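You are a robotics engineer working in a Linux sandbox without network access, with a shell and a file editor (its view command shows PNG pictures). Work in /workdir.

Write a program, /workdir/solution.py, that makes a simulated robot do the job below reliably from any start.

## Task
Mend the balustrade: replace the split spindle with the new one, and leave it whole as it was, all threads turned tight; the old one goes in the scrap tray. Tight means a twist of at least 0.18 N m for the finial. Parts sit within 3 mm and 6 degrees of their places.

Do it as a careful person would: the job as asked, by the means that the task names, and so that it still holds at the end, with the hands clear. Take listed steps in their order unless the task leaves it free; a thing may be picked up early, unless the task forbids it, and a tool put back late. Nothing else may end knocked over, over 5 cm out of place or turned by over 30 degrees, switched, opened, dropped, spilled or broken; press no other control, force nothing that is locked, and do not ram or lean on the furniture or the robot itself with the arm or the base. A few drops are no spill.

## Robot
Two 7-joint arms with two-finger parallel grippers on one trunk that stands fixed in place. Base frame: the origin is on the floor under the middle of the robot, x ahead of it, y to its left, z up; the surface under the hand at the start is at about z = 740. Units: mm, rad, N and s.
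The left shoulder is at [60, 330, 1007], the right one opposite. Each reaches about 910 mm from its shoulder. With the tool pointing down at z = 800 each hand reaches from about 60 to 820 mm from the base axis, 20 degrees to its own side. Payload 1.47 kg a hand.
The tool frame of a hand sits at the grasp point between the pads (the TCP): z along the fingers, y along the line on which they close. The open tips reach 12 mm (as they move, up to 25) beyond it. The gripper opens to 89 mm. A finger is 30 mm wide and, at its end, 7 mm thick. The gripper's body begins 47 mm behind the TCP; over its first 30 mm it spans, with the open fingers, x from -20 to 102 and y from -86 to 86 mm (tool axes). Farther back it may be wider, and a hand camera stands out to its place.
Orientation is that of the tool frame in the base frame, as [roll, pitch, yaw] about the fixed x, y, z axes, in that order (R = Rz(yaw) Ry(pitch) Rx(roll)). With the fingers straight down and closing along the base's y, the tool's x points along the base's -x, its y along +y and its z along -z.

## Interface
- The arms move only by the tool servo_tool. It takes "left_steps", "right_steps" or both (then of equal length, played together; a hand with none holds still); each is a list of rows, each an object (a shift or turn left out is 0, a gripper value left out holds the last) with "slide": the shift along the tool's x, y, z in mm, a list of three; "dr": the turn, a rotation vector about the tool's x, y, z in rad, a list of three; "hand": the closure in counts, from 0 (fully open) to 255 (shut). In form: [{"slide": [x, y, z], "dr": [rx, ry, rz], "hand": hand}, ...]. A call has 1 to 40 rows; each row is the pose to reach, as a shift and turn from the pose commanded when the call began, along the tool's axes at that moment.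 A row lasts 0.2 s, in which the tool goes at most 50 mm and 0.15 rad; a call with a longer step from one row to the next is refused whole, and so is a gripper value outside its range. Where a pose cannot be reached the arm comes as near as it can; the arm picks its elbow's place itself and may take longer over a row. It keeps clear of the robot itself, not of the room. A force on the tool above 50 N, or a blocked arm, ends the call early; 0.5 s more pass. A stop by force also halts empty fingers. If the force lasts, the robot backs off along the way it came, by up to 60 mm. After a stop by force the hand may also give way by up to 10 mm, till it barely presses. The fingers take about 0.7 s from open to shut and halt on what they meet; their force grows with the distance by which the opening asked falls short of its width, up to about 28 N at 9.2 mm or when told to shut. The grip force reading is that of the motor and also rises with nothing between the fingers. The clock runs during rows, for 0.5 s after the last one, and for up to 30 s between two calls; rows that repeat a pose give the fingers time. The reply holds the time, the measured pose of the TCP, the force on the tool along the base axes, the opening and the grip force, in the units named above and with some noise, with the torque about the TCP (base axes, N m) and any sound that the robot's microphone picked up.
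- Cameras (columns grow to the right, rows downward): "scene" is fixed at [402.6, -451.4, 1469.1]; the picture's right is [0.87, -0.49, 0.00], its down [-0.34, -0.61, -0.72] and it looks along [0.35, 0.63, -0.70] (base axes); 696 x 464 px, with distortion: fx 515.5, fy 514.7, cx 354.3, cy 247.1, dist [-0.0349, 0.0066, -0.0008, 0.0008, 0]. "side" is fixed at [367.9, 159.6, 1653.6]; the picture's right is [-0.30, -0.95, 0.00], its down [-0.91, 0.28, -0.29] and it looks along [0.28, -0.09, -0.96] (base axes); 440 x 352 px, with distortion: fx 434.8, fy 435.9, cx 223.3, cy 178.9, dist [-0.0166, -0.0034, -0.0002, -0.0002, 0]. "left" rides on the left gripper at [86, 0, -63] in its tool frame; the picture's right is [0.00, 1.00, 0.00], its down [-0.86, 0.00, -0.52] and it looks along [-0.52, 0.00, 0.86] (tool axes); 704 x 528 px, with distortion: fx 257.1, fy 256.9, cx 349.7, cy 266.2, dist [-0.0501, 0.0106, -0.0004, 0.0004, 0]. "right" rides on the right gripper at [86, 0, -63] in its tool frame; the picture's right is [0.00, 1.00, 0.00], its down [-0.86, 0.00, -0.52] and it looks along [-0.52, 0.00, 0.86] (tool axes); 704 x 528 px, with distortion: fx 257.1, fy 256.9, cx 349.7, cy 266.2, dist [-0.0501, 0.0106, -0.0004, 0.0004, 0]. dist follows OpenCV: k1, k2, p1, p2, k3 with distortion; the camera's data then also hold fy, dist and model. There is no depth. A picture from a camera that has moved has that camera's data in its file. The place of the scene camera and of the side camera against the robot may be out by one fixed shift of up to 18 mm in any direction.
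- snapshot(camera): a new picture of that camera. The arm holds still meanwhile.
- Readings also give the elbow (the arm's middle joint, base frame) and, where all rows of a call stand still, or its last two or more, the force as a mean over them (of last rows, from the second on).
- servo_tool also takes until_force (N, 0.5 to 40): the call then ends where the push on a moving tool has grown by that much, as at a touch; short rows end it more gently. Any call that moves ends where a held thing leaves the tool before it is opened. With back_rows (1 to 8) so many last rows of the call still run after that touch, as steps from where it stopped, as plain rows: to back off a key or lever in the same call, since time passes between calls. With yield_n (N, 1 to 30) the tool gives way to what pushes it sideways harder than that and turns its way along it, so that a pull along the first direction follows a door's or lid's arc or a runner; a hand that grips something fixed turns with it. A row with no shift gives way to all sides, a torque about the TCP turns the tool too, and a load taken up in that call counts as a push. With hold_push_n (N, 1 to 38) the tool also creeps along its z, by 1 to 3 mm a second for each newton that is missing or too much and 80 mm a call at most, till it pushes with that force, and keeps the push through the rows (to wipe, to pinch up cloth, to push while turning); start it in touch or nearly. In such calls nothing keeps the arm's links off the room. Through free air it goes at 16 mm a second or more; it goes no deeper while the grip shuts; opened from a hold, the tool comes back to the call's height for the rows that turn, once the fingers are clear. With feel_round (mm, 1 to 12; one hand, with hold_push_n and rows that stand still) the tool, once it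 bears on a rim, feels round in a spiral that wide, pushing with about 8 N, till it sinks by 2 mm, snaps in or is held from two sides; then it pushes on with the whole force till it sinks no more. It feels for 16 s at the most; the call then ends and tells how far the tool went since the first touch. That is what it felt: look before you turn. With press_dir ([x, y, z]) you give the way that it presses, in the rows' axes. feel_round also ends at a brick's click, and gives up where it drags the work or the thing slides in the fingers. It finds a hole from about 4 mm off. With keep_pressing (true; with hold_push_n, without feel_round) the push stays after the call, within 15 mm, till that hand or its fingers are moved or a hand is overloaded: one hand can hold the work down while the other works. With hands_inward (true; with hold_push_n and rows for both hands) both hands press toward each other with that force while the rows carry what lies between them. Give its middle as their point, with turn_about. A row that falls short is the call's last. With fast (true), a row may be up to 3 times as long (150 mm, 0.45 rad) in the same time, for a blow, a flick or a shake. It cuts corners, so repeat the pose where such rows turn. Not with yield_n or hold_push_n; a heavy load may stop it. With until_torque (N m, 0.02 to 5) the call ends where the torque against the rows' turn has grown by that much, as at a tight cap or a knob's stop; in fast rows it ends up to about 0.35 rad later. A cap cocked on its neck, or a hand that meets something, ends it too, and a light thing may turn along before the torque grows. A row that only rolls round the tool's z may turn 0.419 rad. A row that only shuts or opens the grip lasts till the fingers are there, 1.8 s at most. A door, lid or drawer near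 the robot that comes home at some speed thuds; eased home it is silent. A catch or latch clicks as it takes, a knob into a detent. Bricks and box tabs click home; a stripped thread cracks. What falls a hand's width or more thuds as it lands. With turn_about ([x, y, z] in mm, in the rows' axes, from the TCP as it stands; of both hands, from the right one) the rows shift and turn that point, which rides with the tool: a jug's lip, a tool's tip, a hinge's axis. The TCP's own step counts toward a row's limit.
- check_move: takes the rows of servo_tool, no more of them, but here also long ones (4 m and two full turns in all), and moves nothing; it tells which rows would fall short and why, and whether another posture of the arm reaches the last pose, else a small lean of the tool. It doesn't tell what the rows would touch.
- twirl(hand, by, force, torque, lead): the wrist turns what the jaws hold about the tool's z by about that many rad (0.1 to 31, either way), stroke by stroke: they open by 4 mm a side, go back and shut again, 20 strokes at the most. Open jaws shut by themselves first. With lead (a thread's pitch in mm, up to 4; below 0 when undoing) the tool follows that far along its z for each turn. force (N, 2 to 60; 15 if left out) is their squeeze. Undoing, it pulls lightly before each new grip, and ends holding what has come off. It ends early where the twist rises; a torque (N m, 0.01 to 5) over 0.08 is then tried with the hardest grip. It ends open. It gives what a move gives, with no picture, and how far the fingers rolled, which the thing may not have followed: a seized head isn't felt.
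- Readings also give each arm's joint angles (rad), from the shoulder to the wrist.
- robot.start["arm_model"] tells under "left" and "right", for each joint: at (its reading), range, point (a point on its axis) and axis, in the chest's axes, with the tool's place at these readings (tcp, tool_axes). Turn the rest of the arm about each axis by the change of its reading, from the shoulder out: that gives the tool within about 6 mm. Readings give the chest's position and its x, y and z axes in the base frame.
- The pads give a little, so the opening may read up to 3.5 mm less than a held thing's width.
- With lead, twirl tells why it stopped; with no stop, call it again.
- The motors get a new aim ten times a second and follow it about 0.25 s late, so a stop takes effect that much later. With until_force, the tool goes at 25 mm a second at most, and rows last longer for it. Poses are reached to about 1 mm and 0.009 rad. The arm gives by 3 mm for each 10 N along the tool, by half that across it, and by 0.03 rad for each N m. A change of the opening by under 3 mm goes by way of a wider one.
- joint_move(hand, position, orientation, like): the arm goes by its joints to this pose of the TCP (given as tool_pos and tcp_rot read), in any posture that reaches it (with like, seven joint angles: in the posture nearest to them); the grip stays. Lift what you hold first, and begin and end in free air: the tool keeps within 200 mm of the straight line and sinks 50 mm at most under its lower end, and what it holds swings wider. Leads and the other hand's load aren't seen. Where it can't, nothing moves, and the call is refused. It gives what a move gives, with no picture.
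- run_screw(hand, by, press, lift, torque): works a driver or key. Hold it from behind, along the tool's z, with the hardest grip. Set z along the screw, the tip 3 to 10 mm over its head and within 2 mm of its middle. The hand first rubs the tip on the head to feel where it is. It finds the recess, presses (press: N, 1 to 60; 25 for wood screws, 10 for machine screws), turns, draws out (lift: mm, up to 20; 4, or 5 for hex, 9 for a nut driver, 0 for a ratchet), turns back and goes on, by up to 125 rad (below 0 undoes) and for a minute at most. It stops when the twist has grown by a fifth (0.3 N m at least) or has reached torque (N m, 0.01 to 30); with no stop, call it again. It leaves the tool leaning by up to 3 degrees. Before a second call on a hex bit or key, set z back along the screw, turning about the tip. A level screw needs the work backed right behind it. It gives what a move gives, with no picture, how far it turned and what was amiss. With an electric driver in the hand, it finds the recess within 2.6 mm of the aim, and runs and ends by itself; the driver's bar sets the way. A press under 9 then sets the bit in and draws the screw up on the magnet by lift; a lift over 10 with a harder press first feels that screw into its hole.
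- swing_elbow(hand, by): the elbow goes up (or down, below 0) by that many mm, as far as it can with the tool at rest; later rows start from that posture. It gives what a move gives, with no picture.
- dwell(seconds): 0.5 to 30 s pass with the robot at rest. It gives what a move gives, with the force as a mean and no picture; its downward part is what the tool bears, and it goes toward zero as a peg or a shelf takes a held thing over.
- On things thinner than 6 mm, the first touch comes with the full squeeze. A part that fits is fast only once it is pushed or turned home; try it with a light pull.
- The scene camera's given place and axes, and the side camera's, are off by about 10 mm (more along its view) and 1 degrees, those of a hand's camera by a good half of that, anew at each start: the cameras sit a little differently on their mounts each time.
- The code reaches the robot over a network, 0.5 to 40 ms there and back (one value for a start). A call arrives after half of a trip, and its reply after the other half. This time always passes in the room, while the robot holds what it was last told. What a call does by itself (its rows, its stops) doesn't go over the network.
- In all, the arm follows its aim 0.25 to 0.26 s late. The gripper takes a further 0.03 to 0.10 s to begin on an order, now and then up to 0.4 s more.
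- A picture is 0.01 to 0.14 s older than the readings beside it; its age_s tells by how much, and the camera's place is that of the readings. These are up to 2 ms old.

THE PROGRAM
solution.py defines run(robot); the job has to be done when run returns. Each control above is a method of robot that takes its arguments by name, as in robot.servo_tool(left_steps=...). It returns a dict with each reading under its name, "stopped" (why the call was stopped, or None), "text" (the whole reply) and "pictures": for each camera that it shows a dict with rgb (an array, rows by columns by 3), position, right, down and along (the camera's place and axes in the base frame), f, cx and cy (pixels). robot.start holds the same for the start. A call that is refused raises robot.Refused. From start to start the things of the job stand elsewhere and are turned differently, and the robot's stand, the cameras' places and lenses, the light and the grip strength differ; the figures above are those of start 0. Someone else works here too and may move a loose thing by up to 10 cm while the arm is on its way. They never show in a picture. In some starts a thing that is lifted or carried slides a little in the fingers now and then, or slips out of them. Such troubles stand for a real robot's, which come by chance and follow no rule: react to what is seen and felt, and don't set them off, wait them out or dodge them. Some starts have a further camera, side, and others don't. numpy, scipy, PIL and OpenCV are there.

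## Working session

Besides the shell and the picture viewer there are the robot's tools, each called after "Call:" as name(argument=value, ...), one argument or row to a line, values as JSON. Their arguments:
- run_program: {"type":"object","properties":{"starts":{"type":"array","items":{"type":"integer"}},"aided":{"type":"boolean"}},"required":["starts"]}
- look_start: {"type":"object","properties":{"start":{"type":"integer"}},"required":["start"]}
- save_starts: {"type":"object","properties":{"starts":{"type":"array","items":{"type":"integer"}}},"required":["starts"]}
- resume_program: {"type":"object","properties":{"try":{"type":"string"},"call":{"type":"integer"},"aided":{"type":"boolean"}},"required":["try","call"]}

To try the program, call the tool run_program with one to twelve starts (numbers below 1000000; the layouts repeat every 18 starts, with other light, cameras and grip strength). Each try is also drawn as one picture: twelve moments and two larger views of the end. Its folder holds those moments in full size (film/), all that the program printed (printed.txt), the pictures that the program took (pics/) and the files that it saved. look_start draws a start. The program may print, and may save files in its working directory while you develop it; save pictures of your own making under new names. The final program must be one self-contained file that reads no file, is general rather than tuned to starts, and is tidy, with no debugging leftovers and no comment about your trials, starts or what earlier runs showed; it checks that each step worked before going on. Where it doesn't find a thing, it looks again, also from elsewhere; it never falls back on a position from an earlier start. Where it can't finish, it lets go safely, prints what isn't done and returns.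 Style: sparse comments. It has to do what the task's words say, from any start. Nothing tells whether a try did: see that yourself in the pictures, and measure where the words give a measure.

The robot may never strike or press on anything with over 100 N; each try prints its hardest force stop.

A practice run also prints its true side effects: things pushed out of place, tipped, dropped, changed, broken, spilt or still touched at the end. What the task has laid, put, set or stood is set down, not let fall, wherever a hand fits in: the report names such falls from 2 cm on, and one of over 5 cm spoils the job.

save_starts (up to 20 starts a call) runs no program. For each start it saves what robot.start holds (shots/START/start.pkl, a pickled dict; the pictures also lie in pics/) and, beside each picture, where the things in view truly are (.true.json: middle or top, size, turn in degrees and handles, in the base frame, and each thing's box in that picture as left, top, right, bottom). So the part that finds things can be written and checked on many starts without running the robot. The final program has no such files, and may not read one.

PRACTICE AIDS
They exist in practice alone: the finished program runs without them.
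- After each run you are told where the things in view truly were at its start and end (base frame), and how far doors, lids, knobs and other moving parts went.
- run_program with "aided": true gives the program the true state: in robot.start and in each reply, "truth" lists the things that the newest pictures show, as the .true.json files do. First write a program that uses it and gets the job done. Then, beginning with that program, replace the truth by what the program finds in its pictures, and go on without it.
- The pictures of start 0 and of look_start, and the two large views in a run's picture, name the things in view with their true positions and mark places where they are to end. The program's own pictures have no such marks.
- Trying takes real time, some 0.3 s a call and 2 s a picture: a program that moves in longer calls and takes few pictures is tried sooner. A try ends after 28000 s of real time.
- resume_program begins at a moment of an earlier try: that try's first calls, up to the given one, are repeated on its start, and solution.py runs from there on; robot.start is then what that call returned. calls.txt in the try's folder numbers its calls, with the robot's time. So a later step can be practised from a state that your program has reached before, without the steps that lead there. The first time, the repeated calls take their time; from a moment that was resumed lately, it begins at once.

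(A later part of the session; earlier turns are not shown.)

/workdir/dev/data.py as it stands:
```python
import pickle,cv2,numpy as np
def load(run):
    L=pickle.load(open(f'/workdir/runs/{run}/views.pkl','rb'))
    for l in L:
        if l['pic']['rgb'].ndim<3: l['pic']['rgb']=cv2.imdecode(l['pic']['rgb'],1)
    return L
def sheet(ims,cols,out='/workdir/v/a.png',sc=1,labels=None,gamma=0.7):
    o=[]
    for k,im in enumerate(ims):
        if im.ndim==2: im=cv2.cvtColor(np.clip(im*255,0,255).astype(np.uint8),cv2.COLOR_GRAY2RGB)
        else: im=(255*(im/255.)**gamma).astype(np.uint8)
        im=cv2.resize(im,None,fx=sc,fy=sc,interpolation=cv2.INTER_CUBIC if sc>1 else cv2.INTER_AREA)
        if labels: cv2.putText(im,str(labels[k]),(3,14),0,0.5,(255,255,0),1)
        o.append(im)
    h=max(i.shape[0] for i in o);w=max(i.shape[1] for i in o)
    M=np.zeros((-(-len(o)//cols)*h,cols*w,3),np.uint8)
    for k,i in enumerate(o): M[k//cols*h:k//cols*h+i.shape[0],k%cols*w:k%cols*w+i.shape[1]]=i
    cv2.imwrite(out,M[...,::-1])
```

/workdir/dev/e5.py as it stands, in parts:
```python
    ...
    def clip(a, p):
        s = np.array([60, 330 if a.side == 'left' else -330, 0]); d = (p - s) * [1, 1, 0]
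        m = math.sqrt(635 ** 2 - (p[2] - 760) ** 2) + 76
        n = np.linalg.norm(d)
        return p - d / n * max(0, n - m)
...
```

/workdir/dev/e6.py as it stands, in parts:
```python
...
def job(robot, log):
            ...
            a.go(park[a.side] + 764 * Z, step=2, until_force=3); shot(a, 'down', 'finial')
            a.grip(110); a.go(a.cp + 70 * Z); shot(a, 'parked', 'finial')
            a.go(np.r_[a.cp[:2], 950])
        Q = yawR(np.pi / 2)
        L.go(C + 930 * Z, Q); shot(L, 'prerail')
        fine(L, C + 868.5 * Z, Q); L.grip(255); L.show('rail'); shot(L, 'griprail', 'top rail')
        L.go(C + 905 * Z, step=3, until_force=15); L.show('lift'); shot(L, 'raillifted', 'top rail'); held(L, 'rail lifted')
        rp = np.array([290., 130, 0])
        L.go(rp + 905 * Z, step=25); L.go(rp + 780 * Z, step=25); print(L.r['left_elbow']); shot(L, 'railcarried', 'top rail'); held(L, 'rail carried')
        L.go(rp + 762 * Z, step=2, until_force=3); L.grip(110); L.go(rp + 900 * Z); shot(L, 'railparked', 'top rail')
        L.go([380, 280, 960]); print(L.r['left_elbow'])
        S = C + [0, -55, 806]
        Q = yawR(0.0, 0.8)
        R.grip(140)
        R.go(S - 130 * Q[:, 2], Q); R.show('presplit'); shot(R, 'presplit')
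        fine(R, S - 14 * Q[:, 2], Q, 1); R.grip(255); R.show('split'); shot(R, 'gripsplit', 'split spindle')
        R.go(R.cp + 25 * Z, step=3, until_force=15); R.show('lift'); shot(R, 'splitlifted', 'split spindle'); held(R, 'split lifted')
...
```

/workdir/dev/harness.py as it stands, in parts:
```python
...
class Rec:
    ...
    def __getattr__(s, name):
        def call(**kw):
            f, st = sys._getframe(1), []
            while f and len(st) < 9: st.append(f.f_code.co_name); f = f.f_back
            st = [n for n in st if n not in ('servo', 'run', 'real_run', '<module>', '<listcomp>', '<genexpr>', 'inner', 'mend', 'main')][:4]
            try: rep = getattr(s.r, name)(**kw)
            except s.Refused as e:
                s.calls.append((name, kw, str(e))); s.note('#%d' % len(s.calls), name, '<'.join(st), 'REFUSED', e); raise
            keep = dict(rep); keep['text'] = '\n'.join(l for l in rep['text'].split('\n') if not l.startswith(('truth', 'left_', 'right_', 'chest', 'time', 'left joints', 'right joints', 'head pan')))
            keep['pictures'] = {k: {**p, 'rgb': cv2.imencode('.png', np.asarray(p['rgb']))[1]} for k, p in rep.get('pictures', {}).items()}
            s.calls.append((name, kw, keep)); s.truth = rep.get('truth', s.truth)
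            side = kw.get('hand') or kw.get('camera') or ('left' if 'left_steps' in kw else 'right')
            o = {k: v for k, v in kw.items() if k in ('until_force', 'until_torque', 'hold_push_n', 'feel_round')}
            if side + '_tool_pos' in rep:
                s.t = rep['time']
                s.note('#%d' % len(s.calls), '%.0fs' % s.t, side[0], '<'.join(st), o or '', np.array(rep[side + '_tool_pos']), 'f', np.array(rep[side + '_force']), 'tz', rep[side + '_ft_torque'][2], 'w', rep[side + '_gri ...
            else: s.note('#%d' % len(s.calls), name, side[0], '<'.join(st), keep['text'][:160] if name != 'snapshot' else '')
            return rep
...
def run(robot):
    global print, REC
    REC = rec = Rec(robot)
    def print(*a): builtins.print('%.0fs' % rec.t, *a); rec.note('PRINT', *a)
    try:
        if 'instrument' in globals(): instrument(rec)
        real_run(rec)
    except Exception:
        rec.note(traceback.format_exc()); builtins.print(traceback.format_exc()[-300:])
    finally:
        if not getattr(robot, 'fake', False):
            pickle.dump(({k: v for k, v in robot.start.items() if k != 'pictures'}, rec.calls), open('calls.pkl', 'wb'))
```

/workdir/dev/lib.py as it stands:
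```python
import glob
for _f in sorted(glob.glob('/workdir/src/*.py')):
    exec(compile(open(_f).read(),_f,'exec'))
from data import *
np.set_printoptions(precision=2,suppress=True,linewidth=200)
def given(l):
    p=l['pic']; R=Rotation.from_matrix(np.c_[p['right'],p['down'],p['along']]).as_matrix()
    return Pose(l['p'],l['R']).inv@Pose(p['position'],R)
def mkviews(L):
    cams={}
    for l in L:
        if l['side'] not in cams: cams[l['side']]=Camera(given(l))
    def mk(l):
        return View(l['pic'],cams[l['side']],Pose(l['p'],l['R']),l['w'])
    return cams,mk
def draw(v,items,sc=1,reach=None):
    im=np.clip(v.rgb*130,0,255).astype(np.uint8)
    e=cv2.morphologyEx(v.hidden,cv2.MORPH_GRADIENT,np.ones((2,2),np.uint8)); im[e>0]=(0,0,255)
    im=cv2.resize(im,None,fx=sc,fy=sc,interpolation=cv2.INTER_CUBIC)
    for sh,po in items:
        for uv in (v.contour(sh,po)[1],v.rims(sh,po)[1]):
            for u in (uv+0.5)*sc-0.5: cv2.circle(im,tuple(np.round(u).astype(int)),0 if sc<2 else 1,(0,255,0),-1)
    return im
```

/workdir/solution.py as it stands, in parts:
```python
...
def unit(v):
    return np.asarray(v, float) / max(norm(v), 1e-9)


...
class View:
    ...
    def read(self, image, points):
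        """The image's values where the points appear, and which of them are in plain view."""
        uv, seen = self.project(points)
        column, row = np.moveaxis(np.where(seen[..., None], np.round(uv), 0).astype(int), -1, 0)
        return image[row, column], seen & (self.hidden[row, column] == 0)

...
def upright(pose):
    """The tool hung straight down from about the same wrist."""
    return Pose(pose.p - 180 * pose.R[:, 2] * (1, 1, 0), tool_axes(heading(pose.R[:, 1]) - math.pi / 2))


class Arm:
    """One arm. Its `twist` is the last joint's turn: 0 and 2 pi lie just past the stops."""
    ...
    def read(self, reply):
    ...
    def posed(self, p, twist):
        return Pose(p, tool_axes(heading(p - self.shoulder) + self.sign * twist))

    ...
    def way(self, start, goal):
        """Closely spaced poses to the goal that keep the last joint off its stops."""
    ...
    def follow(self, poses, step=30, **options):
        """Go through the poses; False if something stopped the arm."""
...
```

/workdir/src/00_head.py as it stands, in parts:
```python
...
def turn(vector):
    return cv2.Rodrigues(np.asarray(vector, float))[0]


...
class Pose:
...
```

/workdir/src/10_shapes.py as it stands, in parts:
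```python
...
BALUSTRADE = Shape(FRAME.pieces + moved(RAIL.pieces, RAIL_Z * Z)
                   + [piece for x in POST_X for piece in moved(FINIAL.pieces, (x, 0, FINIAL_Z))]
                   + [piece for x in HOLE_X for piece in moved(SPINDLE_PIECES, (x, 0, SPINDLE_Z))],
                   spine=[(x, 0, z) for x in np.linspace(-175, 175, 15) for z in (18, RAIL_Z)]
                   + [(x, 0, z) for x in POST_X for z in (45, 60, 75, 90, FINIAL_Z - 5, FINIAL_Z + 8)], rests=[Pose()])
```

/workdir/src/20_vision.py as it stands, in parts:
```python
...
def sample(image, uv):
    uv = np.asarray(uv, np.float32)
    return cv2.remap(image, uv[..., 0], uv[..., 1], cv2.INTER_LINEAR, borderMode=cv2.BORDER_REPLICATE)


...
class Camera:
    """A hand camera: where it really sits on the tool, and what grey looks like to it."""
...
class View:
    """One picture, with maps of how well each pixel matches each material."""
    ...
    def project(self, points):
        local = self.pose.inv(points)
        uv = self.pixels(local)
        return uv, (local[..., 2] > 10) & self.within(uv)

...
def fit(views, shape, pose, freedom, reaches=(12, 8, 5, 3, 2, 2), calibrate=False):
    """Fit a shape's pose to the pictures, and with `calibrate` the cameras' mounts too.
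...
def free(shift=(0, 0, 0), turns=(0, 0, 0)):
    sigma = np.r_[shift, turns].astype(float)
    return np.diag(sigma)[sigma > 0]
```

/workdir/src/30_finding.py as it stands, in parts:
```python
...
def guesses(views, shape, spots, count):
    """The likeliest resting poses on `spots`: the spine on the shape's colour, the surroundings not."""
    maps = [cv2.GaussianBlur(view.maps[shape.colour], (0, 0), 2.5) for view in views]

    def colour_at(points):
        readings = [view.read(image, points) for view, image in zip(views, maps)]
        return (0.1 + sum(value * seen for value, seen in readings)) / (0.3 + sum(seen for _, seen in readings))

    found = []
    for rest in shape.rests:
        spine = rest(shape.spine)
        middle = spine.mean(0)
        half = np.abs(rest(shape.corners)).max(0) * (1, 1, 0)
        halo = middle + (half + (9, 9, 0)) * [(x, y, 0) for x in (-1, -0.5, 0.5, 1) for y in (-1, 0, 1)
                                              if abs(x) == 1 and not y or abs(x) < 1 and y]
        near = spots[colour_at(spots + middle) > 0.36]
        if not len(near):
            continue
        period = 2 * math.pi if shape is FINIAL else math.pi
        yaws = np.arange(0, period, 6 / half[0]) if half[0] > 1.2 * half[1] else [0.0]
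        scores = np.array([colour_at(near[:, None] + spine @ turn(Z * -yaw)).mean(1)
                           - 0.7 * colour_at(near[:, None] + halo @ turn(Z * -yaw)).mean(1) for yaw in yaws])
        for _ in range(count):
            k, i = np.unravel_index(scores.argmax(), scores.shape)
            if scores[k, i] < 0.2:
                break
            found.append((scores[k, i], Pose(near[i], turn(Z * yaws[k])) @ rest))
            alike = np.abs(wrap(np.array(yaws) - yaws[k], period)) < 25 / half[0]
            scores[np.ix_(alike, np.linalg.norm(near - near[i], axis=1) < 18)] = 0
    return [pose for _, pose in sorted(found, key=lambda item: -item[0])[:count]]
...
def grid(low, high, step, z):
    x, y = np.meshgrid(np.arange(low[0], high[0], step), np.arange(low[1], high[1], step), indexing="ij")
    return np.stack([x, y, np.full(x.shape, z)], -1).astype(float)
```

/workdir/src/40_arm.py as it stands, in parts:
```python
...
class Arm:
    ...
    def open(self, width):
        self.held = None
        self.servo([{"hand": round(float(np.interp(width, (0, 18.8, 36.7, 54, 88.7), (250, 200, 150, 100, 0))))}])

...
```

View /workdir/v/a.png

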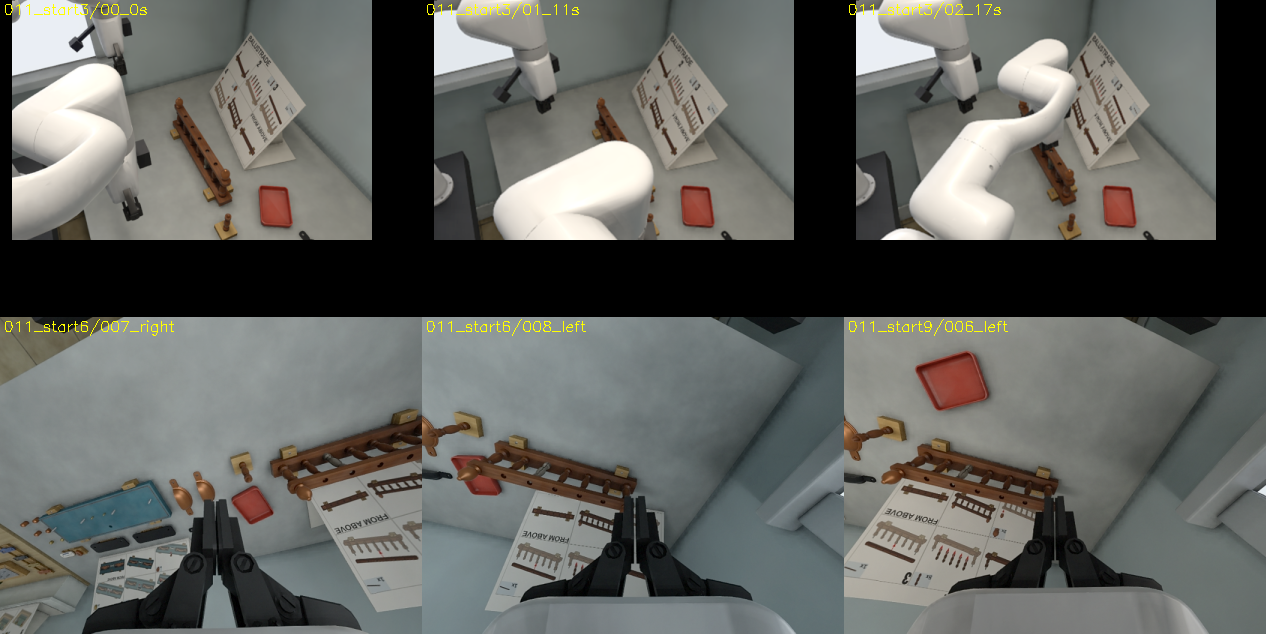

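```bash
cd /workdir && sed -i "s/'inner', 'mend', 'main')/'inner', 'mend', 'main', '_run_code', '_run_module_as_main')/" dev/harness.py && cat >> dev/data.py <<'E'
def calls(run):
    st,C=pickle.load(open(f'/workdir/runs/{run}/calls.pkl','rb')); return st,C
def shots(run):
    from scipy.spatial.transform import Rotation
    last,C=calls(run); L=[]
    for i,(n,kw,r) in enumerate(C):
        if isinstance(r,str): continue
        if 'left_tool_pos' in r: last=r
        if n=='snapshot' and kw['camera'] in ('left','right'):
            k=kw['camera']; p=r['pictures'][k]
            L.append(dict(i=i+1,side=k,pic={**p,'rgb':cv2.imdecode(p['rgb'],1)},p=last[k+'_tool_pos'],R=Rotation.from_euler('xyz',last[k+'_tcp_rot']).as_matrix(),w=max(0,last[k+'_gripper_width']),truth=r.get('truth')))
    return L
E
cd dev && python3 - <<'E'
from lib import *
for n in (0,1,3,6,9,17):
    st,C=calls(f'011_start{n}')
    for nm,kw,r in C:
        if 'forearm' in r['text'] or 'press' in r['text']: print(n,nm,r['left_tool_pos'],r['left_elbow'],r['left_joint angles'],repr(r['text'][-170:]),r['stopped'] and 1)
for n in (0,3):
    L=[l for l in shots(f'011_start{n}') if l['side']=='left']; cams,mk=mkviews(L)
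    if n==0: ims=[]
    for l in (L[0],L[2],L[-1]):
        v=mk(l); g=grid((0,0),(1100,800),2.5,740.)
        uv,seen=v.project(g); im=(np.clip(sample(v.rgb,uv)*130,0,255)*seen[...,None]).astype(np.uint8)
        im[::40]=255; im[:,::40]=255; ims.append(im[::-1,::-1].copy())
sheet(ims,3)
E
```

```text
Traceback (most recent call last):
  File "<stdin>", line 3, in <module>
  File "/workdir/dev/data.py", line 20, in calls
    st,C=pickle.load(open(f'/workdir/runs/{run}/calls.pkl','rb')); return st,C
                     ~~~~^^^^^^^^^^^^^^^^^^^^^^^^^^^^^^^^^^^^^^^
FileNotFoundError: [Errno 2] No such file or directory: '/workdir/runs/011_start0/calls.pkl'
```

View /workdir/v/a.png

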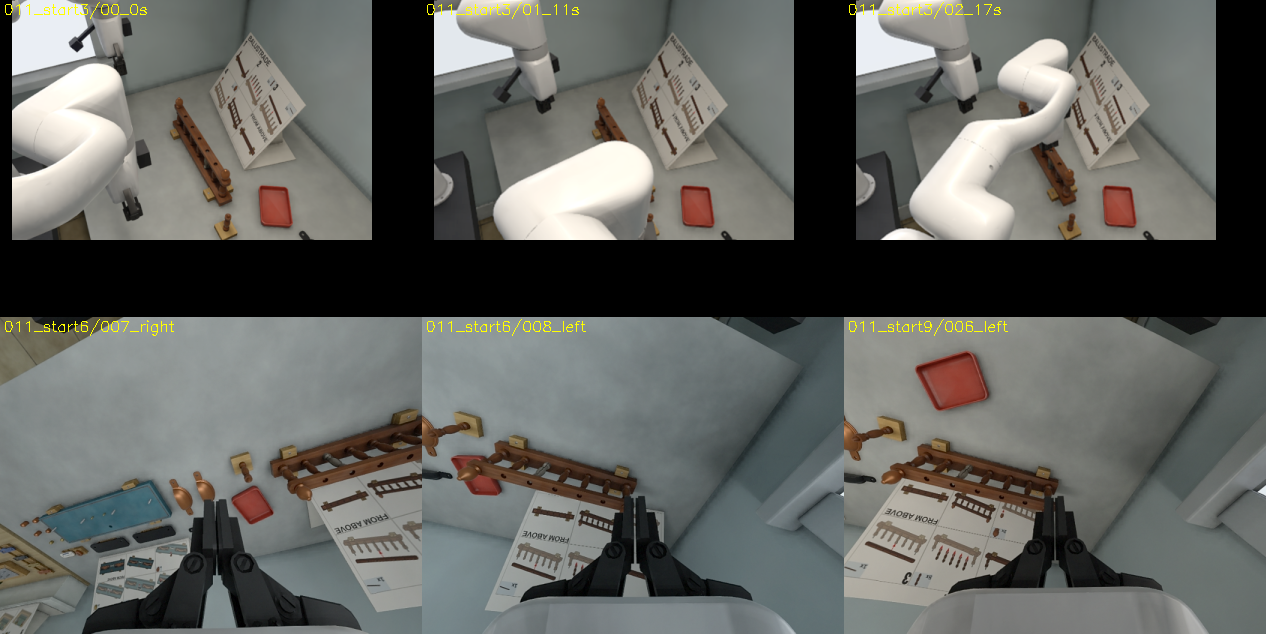

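```bash
cd /workdir && sed -i "s/if not getattr(robot, 'fake', False):/if type(robot).__name__ != 'Fake':/" dev/harness.py && cat > dev/s2.py <<'E'
def run(robot):
    arm = Arm(robot, "right")
    def off():
        aside = np.cross(Z, unit((upright(arm.pose).p - arm.shoulder) * (1, 1, 0))) * arm.sign
        return round((arm.elbow - arm.shoulder) @ aside)
    def jm(p, tw, like):
        pose = arm.posed(np.array(p, float), tw)
        arm.read(robot.joint_move(hand='right', position=pose.p.tolist(), orientation=Rotation.from_matrix(pose.R).as_euler("xyz").tolist(), like=like))
    def go(p, tw):
        arm.follow(arm.way(arm.pose, arm.posed(np.array(p, float), tw))); return off()
    A, B, C, D = (610, -255, 886), (490, -230, 790), (420, -230, 1000), (350, -100, 790)
    for name, like in (('top', [0.2, -0.1, 0, 2.1, 0, 1.2, 0]), ('in', [-0.6, -0.4, 0.8, 2.1, 0.3, 1.2, 0])):
        jm(C, 3.14, like); print(name, off())
        print(' shifts', [go(p, 3.14) for p in (A, B, C, D, A, B, C)])
        for p in (A, B, C):
            jm(C, 3.14, like); go(p, 3.14)
            print(' rolls', p, off(), [go(p, t) for t in (4.7, 3.14, 1.6, 4.7, 1.6, 4.7, 1.6, 0.6, 3.14)])
E
cat src/*.py dev/s2.py dev/harness.py > solution.py
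```

```text
(no output)
```

Call:
run_program(
  starts=[0],
  aided=true,
)

```text
start 0: the program ran to its end; ended at 339 s after 82 calls; force stops 0; side effects: none; picture: runs/012_start0/film.png
truly, at the start (base frame, mm): spindle middle [610.0, 200.0, 805.0], turned -90.0 degrees; spindle middle [610.0, 145.0, 805.0], turned -90.0 degrees; spindle middle [610.0, 90.0, 805.0], turned -90.0 degrees; spindle middle [570.0, -172.0, 793.0], turned -90.0 degrees; spindle middle [610.0, -20.0, 805.0], turned -90.0 degrees; top rail middle [610.0, 90.0, 848.0], turned -90.0 degrees; finial middle [610.0, 255.0, 875.0], turned -90.0 degrees; finial middle [610.0, -75.0, 875.0], turned -90.0 degrees; split spindle middle [610.0, 35.0, 805.0], turned -90.0 degrees; scrap tray top [698.0, 80.0, 744.0], turned 4.0 degrees
truly, at the end (base frame, mm): spindle middle [610.0, 200.0, 805.0], turned -90.0 degrees; spindle middle [610.0, 145.0, 805.0], turned -90.0 degrees; spindle middle [610.0, 90.0, 805.0], turned -90.0 degrees; spindle middle [570.0, -172.0, 793.0], turned -90.0 degrees; spindle middle [610.0, -20.0, 805.0], turned -90.0 degrees; top rail middle [610.0, 90.0, 848.0], turned -90.0 degrees; finial middle [610.0, 255.0, 875.0], turned -90.0 degrees; finial middle [610.0, -75.0, 875.0], turned -90.0 degrees; split spindle middle [610.0, 35.0, 805.0], turned -90.0 degrees; scrap tray top [698.0, 80.0, 744.0], turned 4.0 degrees; copper cup pull middle [630.0, -290.0, 752.0], turned 0.0 degrees; copper cup pull middle [630.0, -365.0, 752.0], turned 0.0 degrees
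4s top 0
24s  shifts [-8, -2, -1, 2, -4, -2, -1]
73s  rolls (610, -255, 886) -3 [-25, -2, 17, -16, 14, -21, 16, 32, -3]
123s  rolls (490, -230, 790) 1 [-13, 1, 13, -13, 13, -9, 11, 22, -1]
171s  rolls (420, -230, 1000) -1 [-26, 1, 19, -23, 22, -25, 24, 35, -1]
172s in -66
193s  shifts [49, 44, -76, 10, 61, 51, -85]
242s  rolls (610, -255, 886) 56 [30, 56, 91, 31, 92, 31, 89, 122, 56]
292s  rolls (490, -230, 790) 45 [24, 44, 76, 25, 69, 21, 72, 104, 41]
339s  rolls (420, -230, 1000) -68 [-114, -65, -35, -118, -32, -112, -35, -17, -68]
```

```bash
cd /workdir
python3 - <<'E'
p='/workdir/src/30_finding.py'
s=open(p).read()
a=s.index('    def colour_at'); b=s.index('    found = []')
s=s[:a]+'''    def colour_at(points):
        readings = [view.read(image, points) for view, image in zip(views, maps)]
        total = sum((value * seen).mean(1) for value, seen in readings)
        return (total + 0.06) / (sum(seen.mean(1) for _, seen in readings) + 0.2)

'''+s[b:]
s=s.replace("near = spots[colour_at(spots + middle) > 0.36]","near = spots[colour_at(spots[:, None] + middle) > 0.31]")
s=s.replace('''turn(Z * -yaw)).mean(1)
''','''turn(Z * -yaw))
''').replace("turn(Z * -yaw)).mean(1) for","turn(Z * -yaw)) for")
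s=s.replace('''        halo = middle + (half + (9, 9, 0)) * [(x, y, 0) for x in (-1, -0.5, 0.5, 1) for y in (-1, 0, 1)
                                              if abs(x) == 1 and not y or abs(x) < 1 and y]
''','''        halo = rest.p + (half + (9, 9, 0)) * [(1, 0, 0), (-1, 0, 0), (0.5, 1, 0), (0.5, -1, 0), (-0.5, 1, 0),
                                              (-0.5, -1, 0)]
''').replace("- 0.7 * colour_at","- 0.4 * colour_at")
open(p,'w').write(s)
E
cat > dev/t2.py <<'E'
from lib import *
import json,time,glob
NOM=Pose((86.2,0,-63.2),Rotation.from_matrix(np.c_[(0,1,0),(-.857,0,-.515),(-.515,0,.857)]).as_matrix())
def picview(f,w=1):
    j=json.load(open(f[:-3]+'json')); j['rgb']=cv2.imread(f)[...,::-1]
    P=Pose(j['position'],Rotation.from_matrix(np.c_[j['right'],j['down'],j['along']]).as_matrix())
    return View(j,Camera(NOM),P@NOM.inv,w)
if __name__=='__main__':
  for n in (0,1,3,6,9,11,15,17,18):
    fs=[f for f in sorted(glob.glob(f'/workdir/runs/011_start{n}/pics/*.png')) if '000_' not in f]
    o=[]
    for f in fs[:2]+fs[6:7]+fs[11:12]:
        v=picview(f)
        G=guesses([v],BALUSTRADE,grid((300,-400),(850,400),6,740).reshape(-1,3),5)
        o.append([round(100*fit([v],BALUSTRADE,g,free((15,15,10),(.01,.01,.05)),(12,8,5,3,2))[1]) for g in G])
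    print(n,o)
E
cd dev && time python3 t2.py
```

```text
0 [[85, 72, 82, 70, 84], [51, 87, 67, 86, 84], [23, 25, 96, 30, 66], [92, 21, 92, 52, 17]]
1 [[77, 70, 79, 71, 68], [83, 66, 81, 71, 83], [31, 27, 97, 27, 97], [91, 20, 51, 90, 19]]
3 [[74, 74, 73, 19, 75], [85, 84, 80, 80, 80], [96, 96, 51, 52, 15], [90, 91, 90, 17, 12]]
6 [[89, 90, 70, 71, 51], [89, 49, 70, 90, 53], [97, 60, 99, 69, 71], [36, 33, 34, 36, 34]]
9 [[80, 69, 81, 71, 81], [73, 68, 88, 69, 89], [12, 16, 25, 15, 19], [75, 20, 66, 69, 22]]
11 [[71, 84, 70, 82, 14], [71, 69, 78, 76, 52], [21, 23, 30, 22, 94], [91, 37, 91, 17, 92]]
15 [[78, 79, 80, 67, 70], [52, 59, 80, 80, 80], [19, 94, 21, 63, 49], [91, 93, 21, 91, 19]]
17 [[76, 79, 39, 44, 17], [43, 76, 83, 51, 50], [98, 98, 50, 22, 50], [79, 19, 21, 19, 82]]
18 [[74, 87, 72, 88, 70], [51, 65, 78, 56, 79], [96, 22, 24, 96, 52], [89, 20, 89, 18, 23]]
real	0m22.147s
user	0m22.140s
sys	0m0.106s
```

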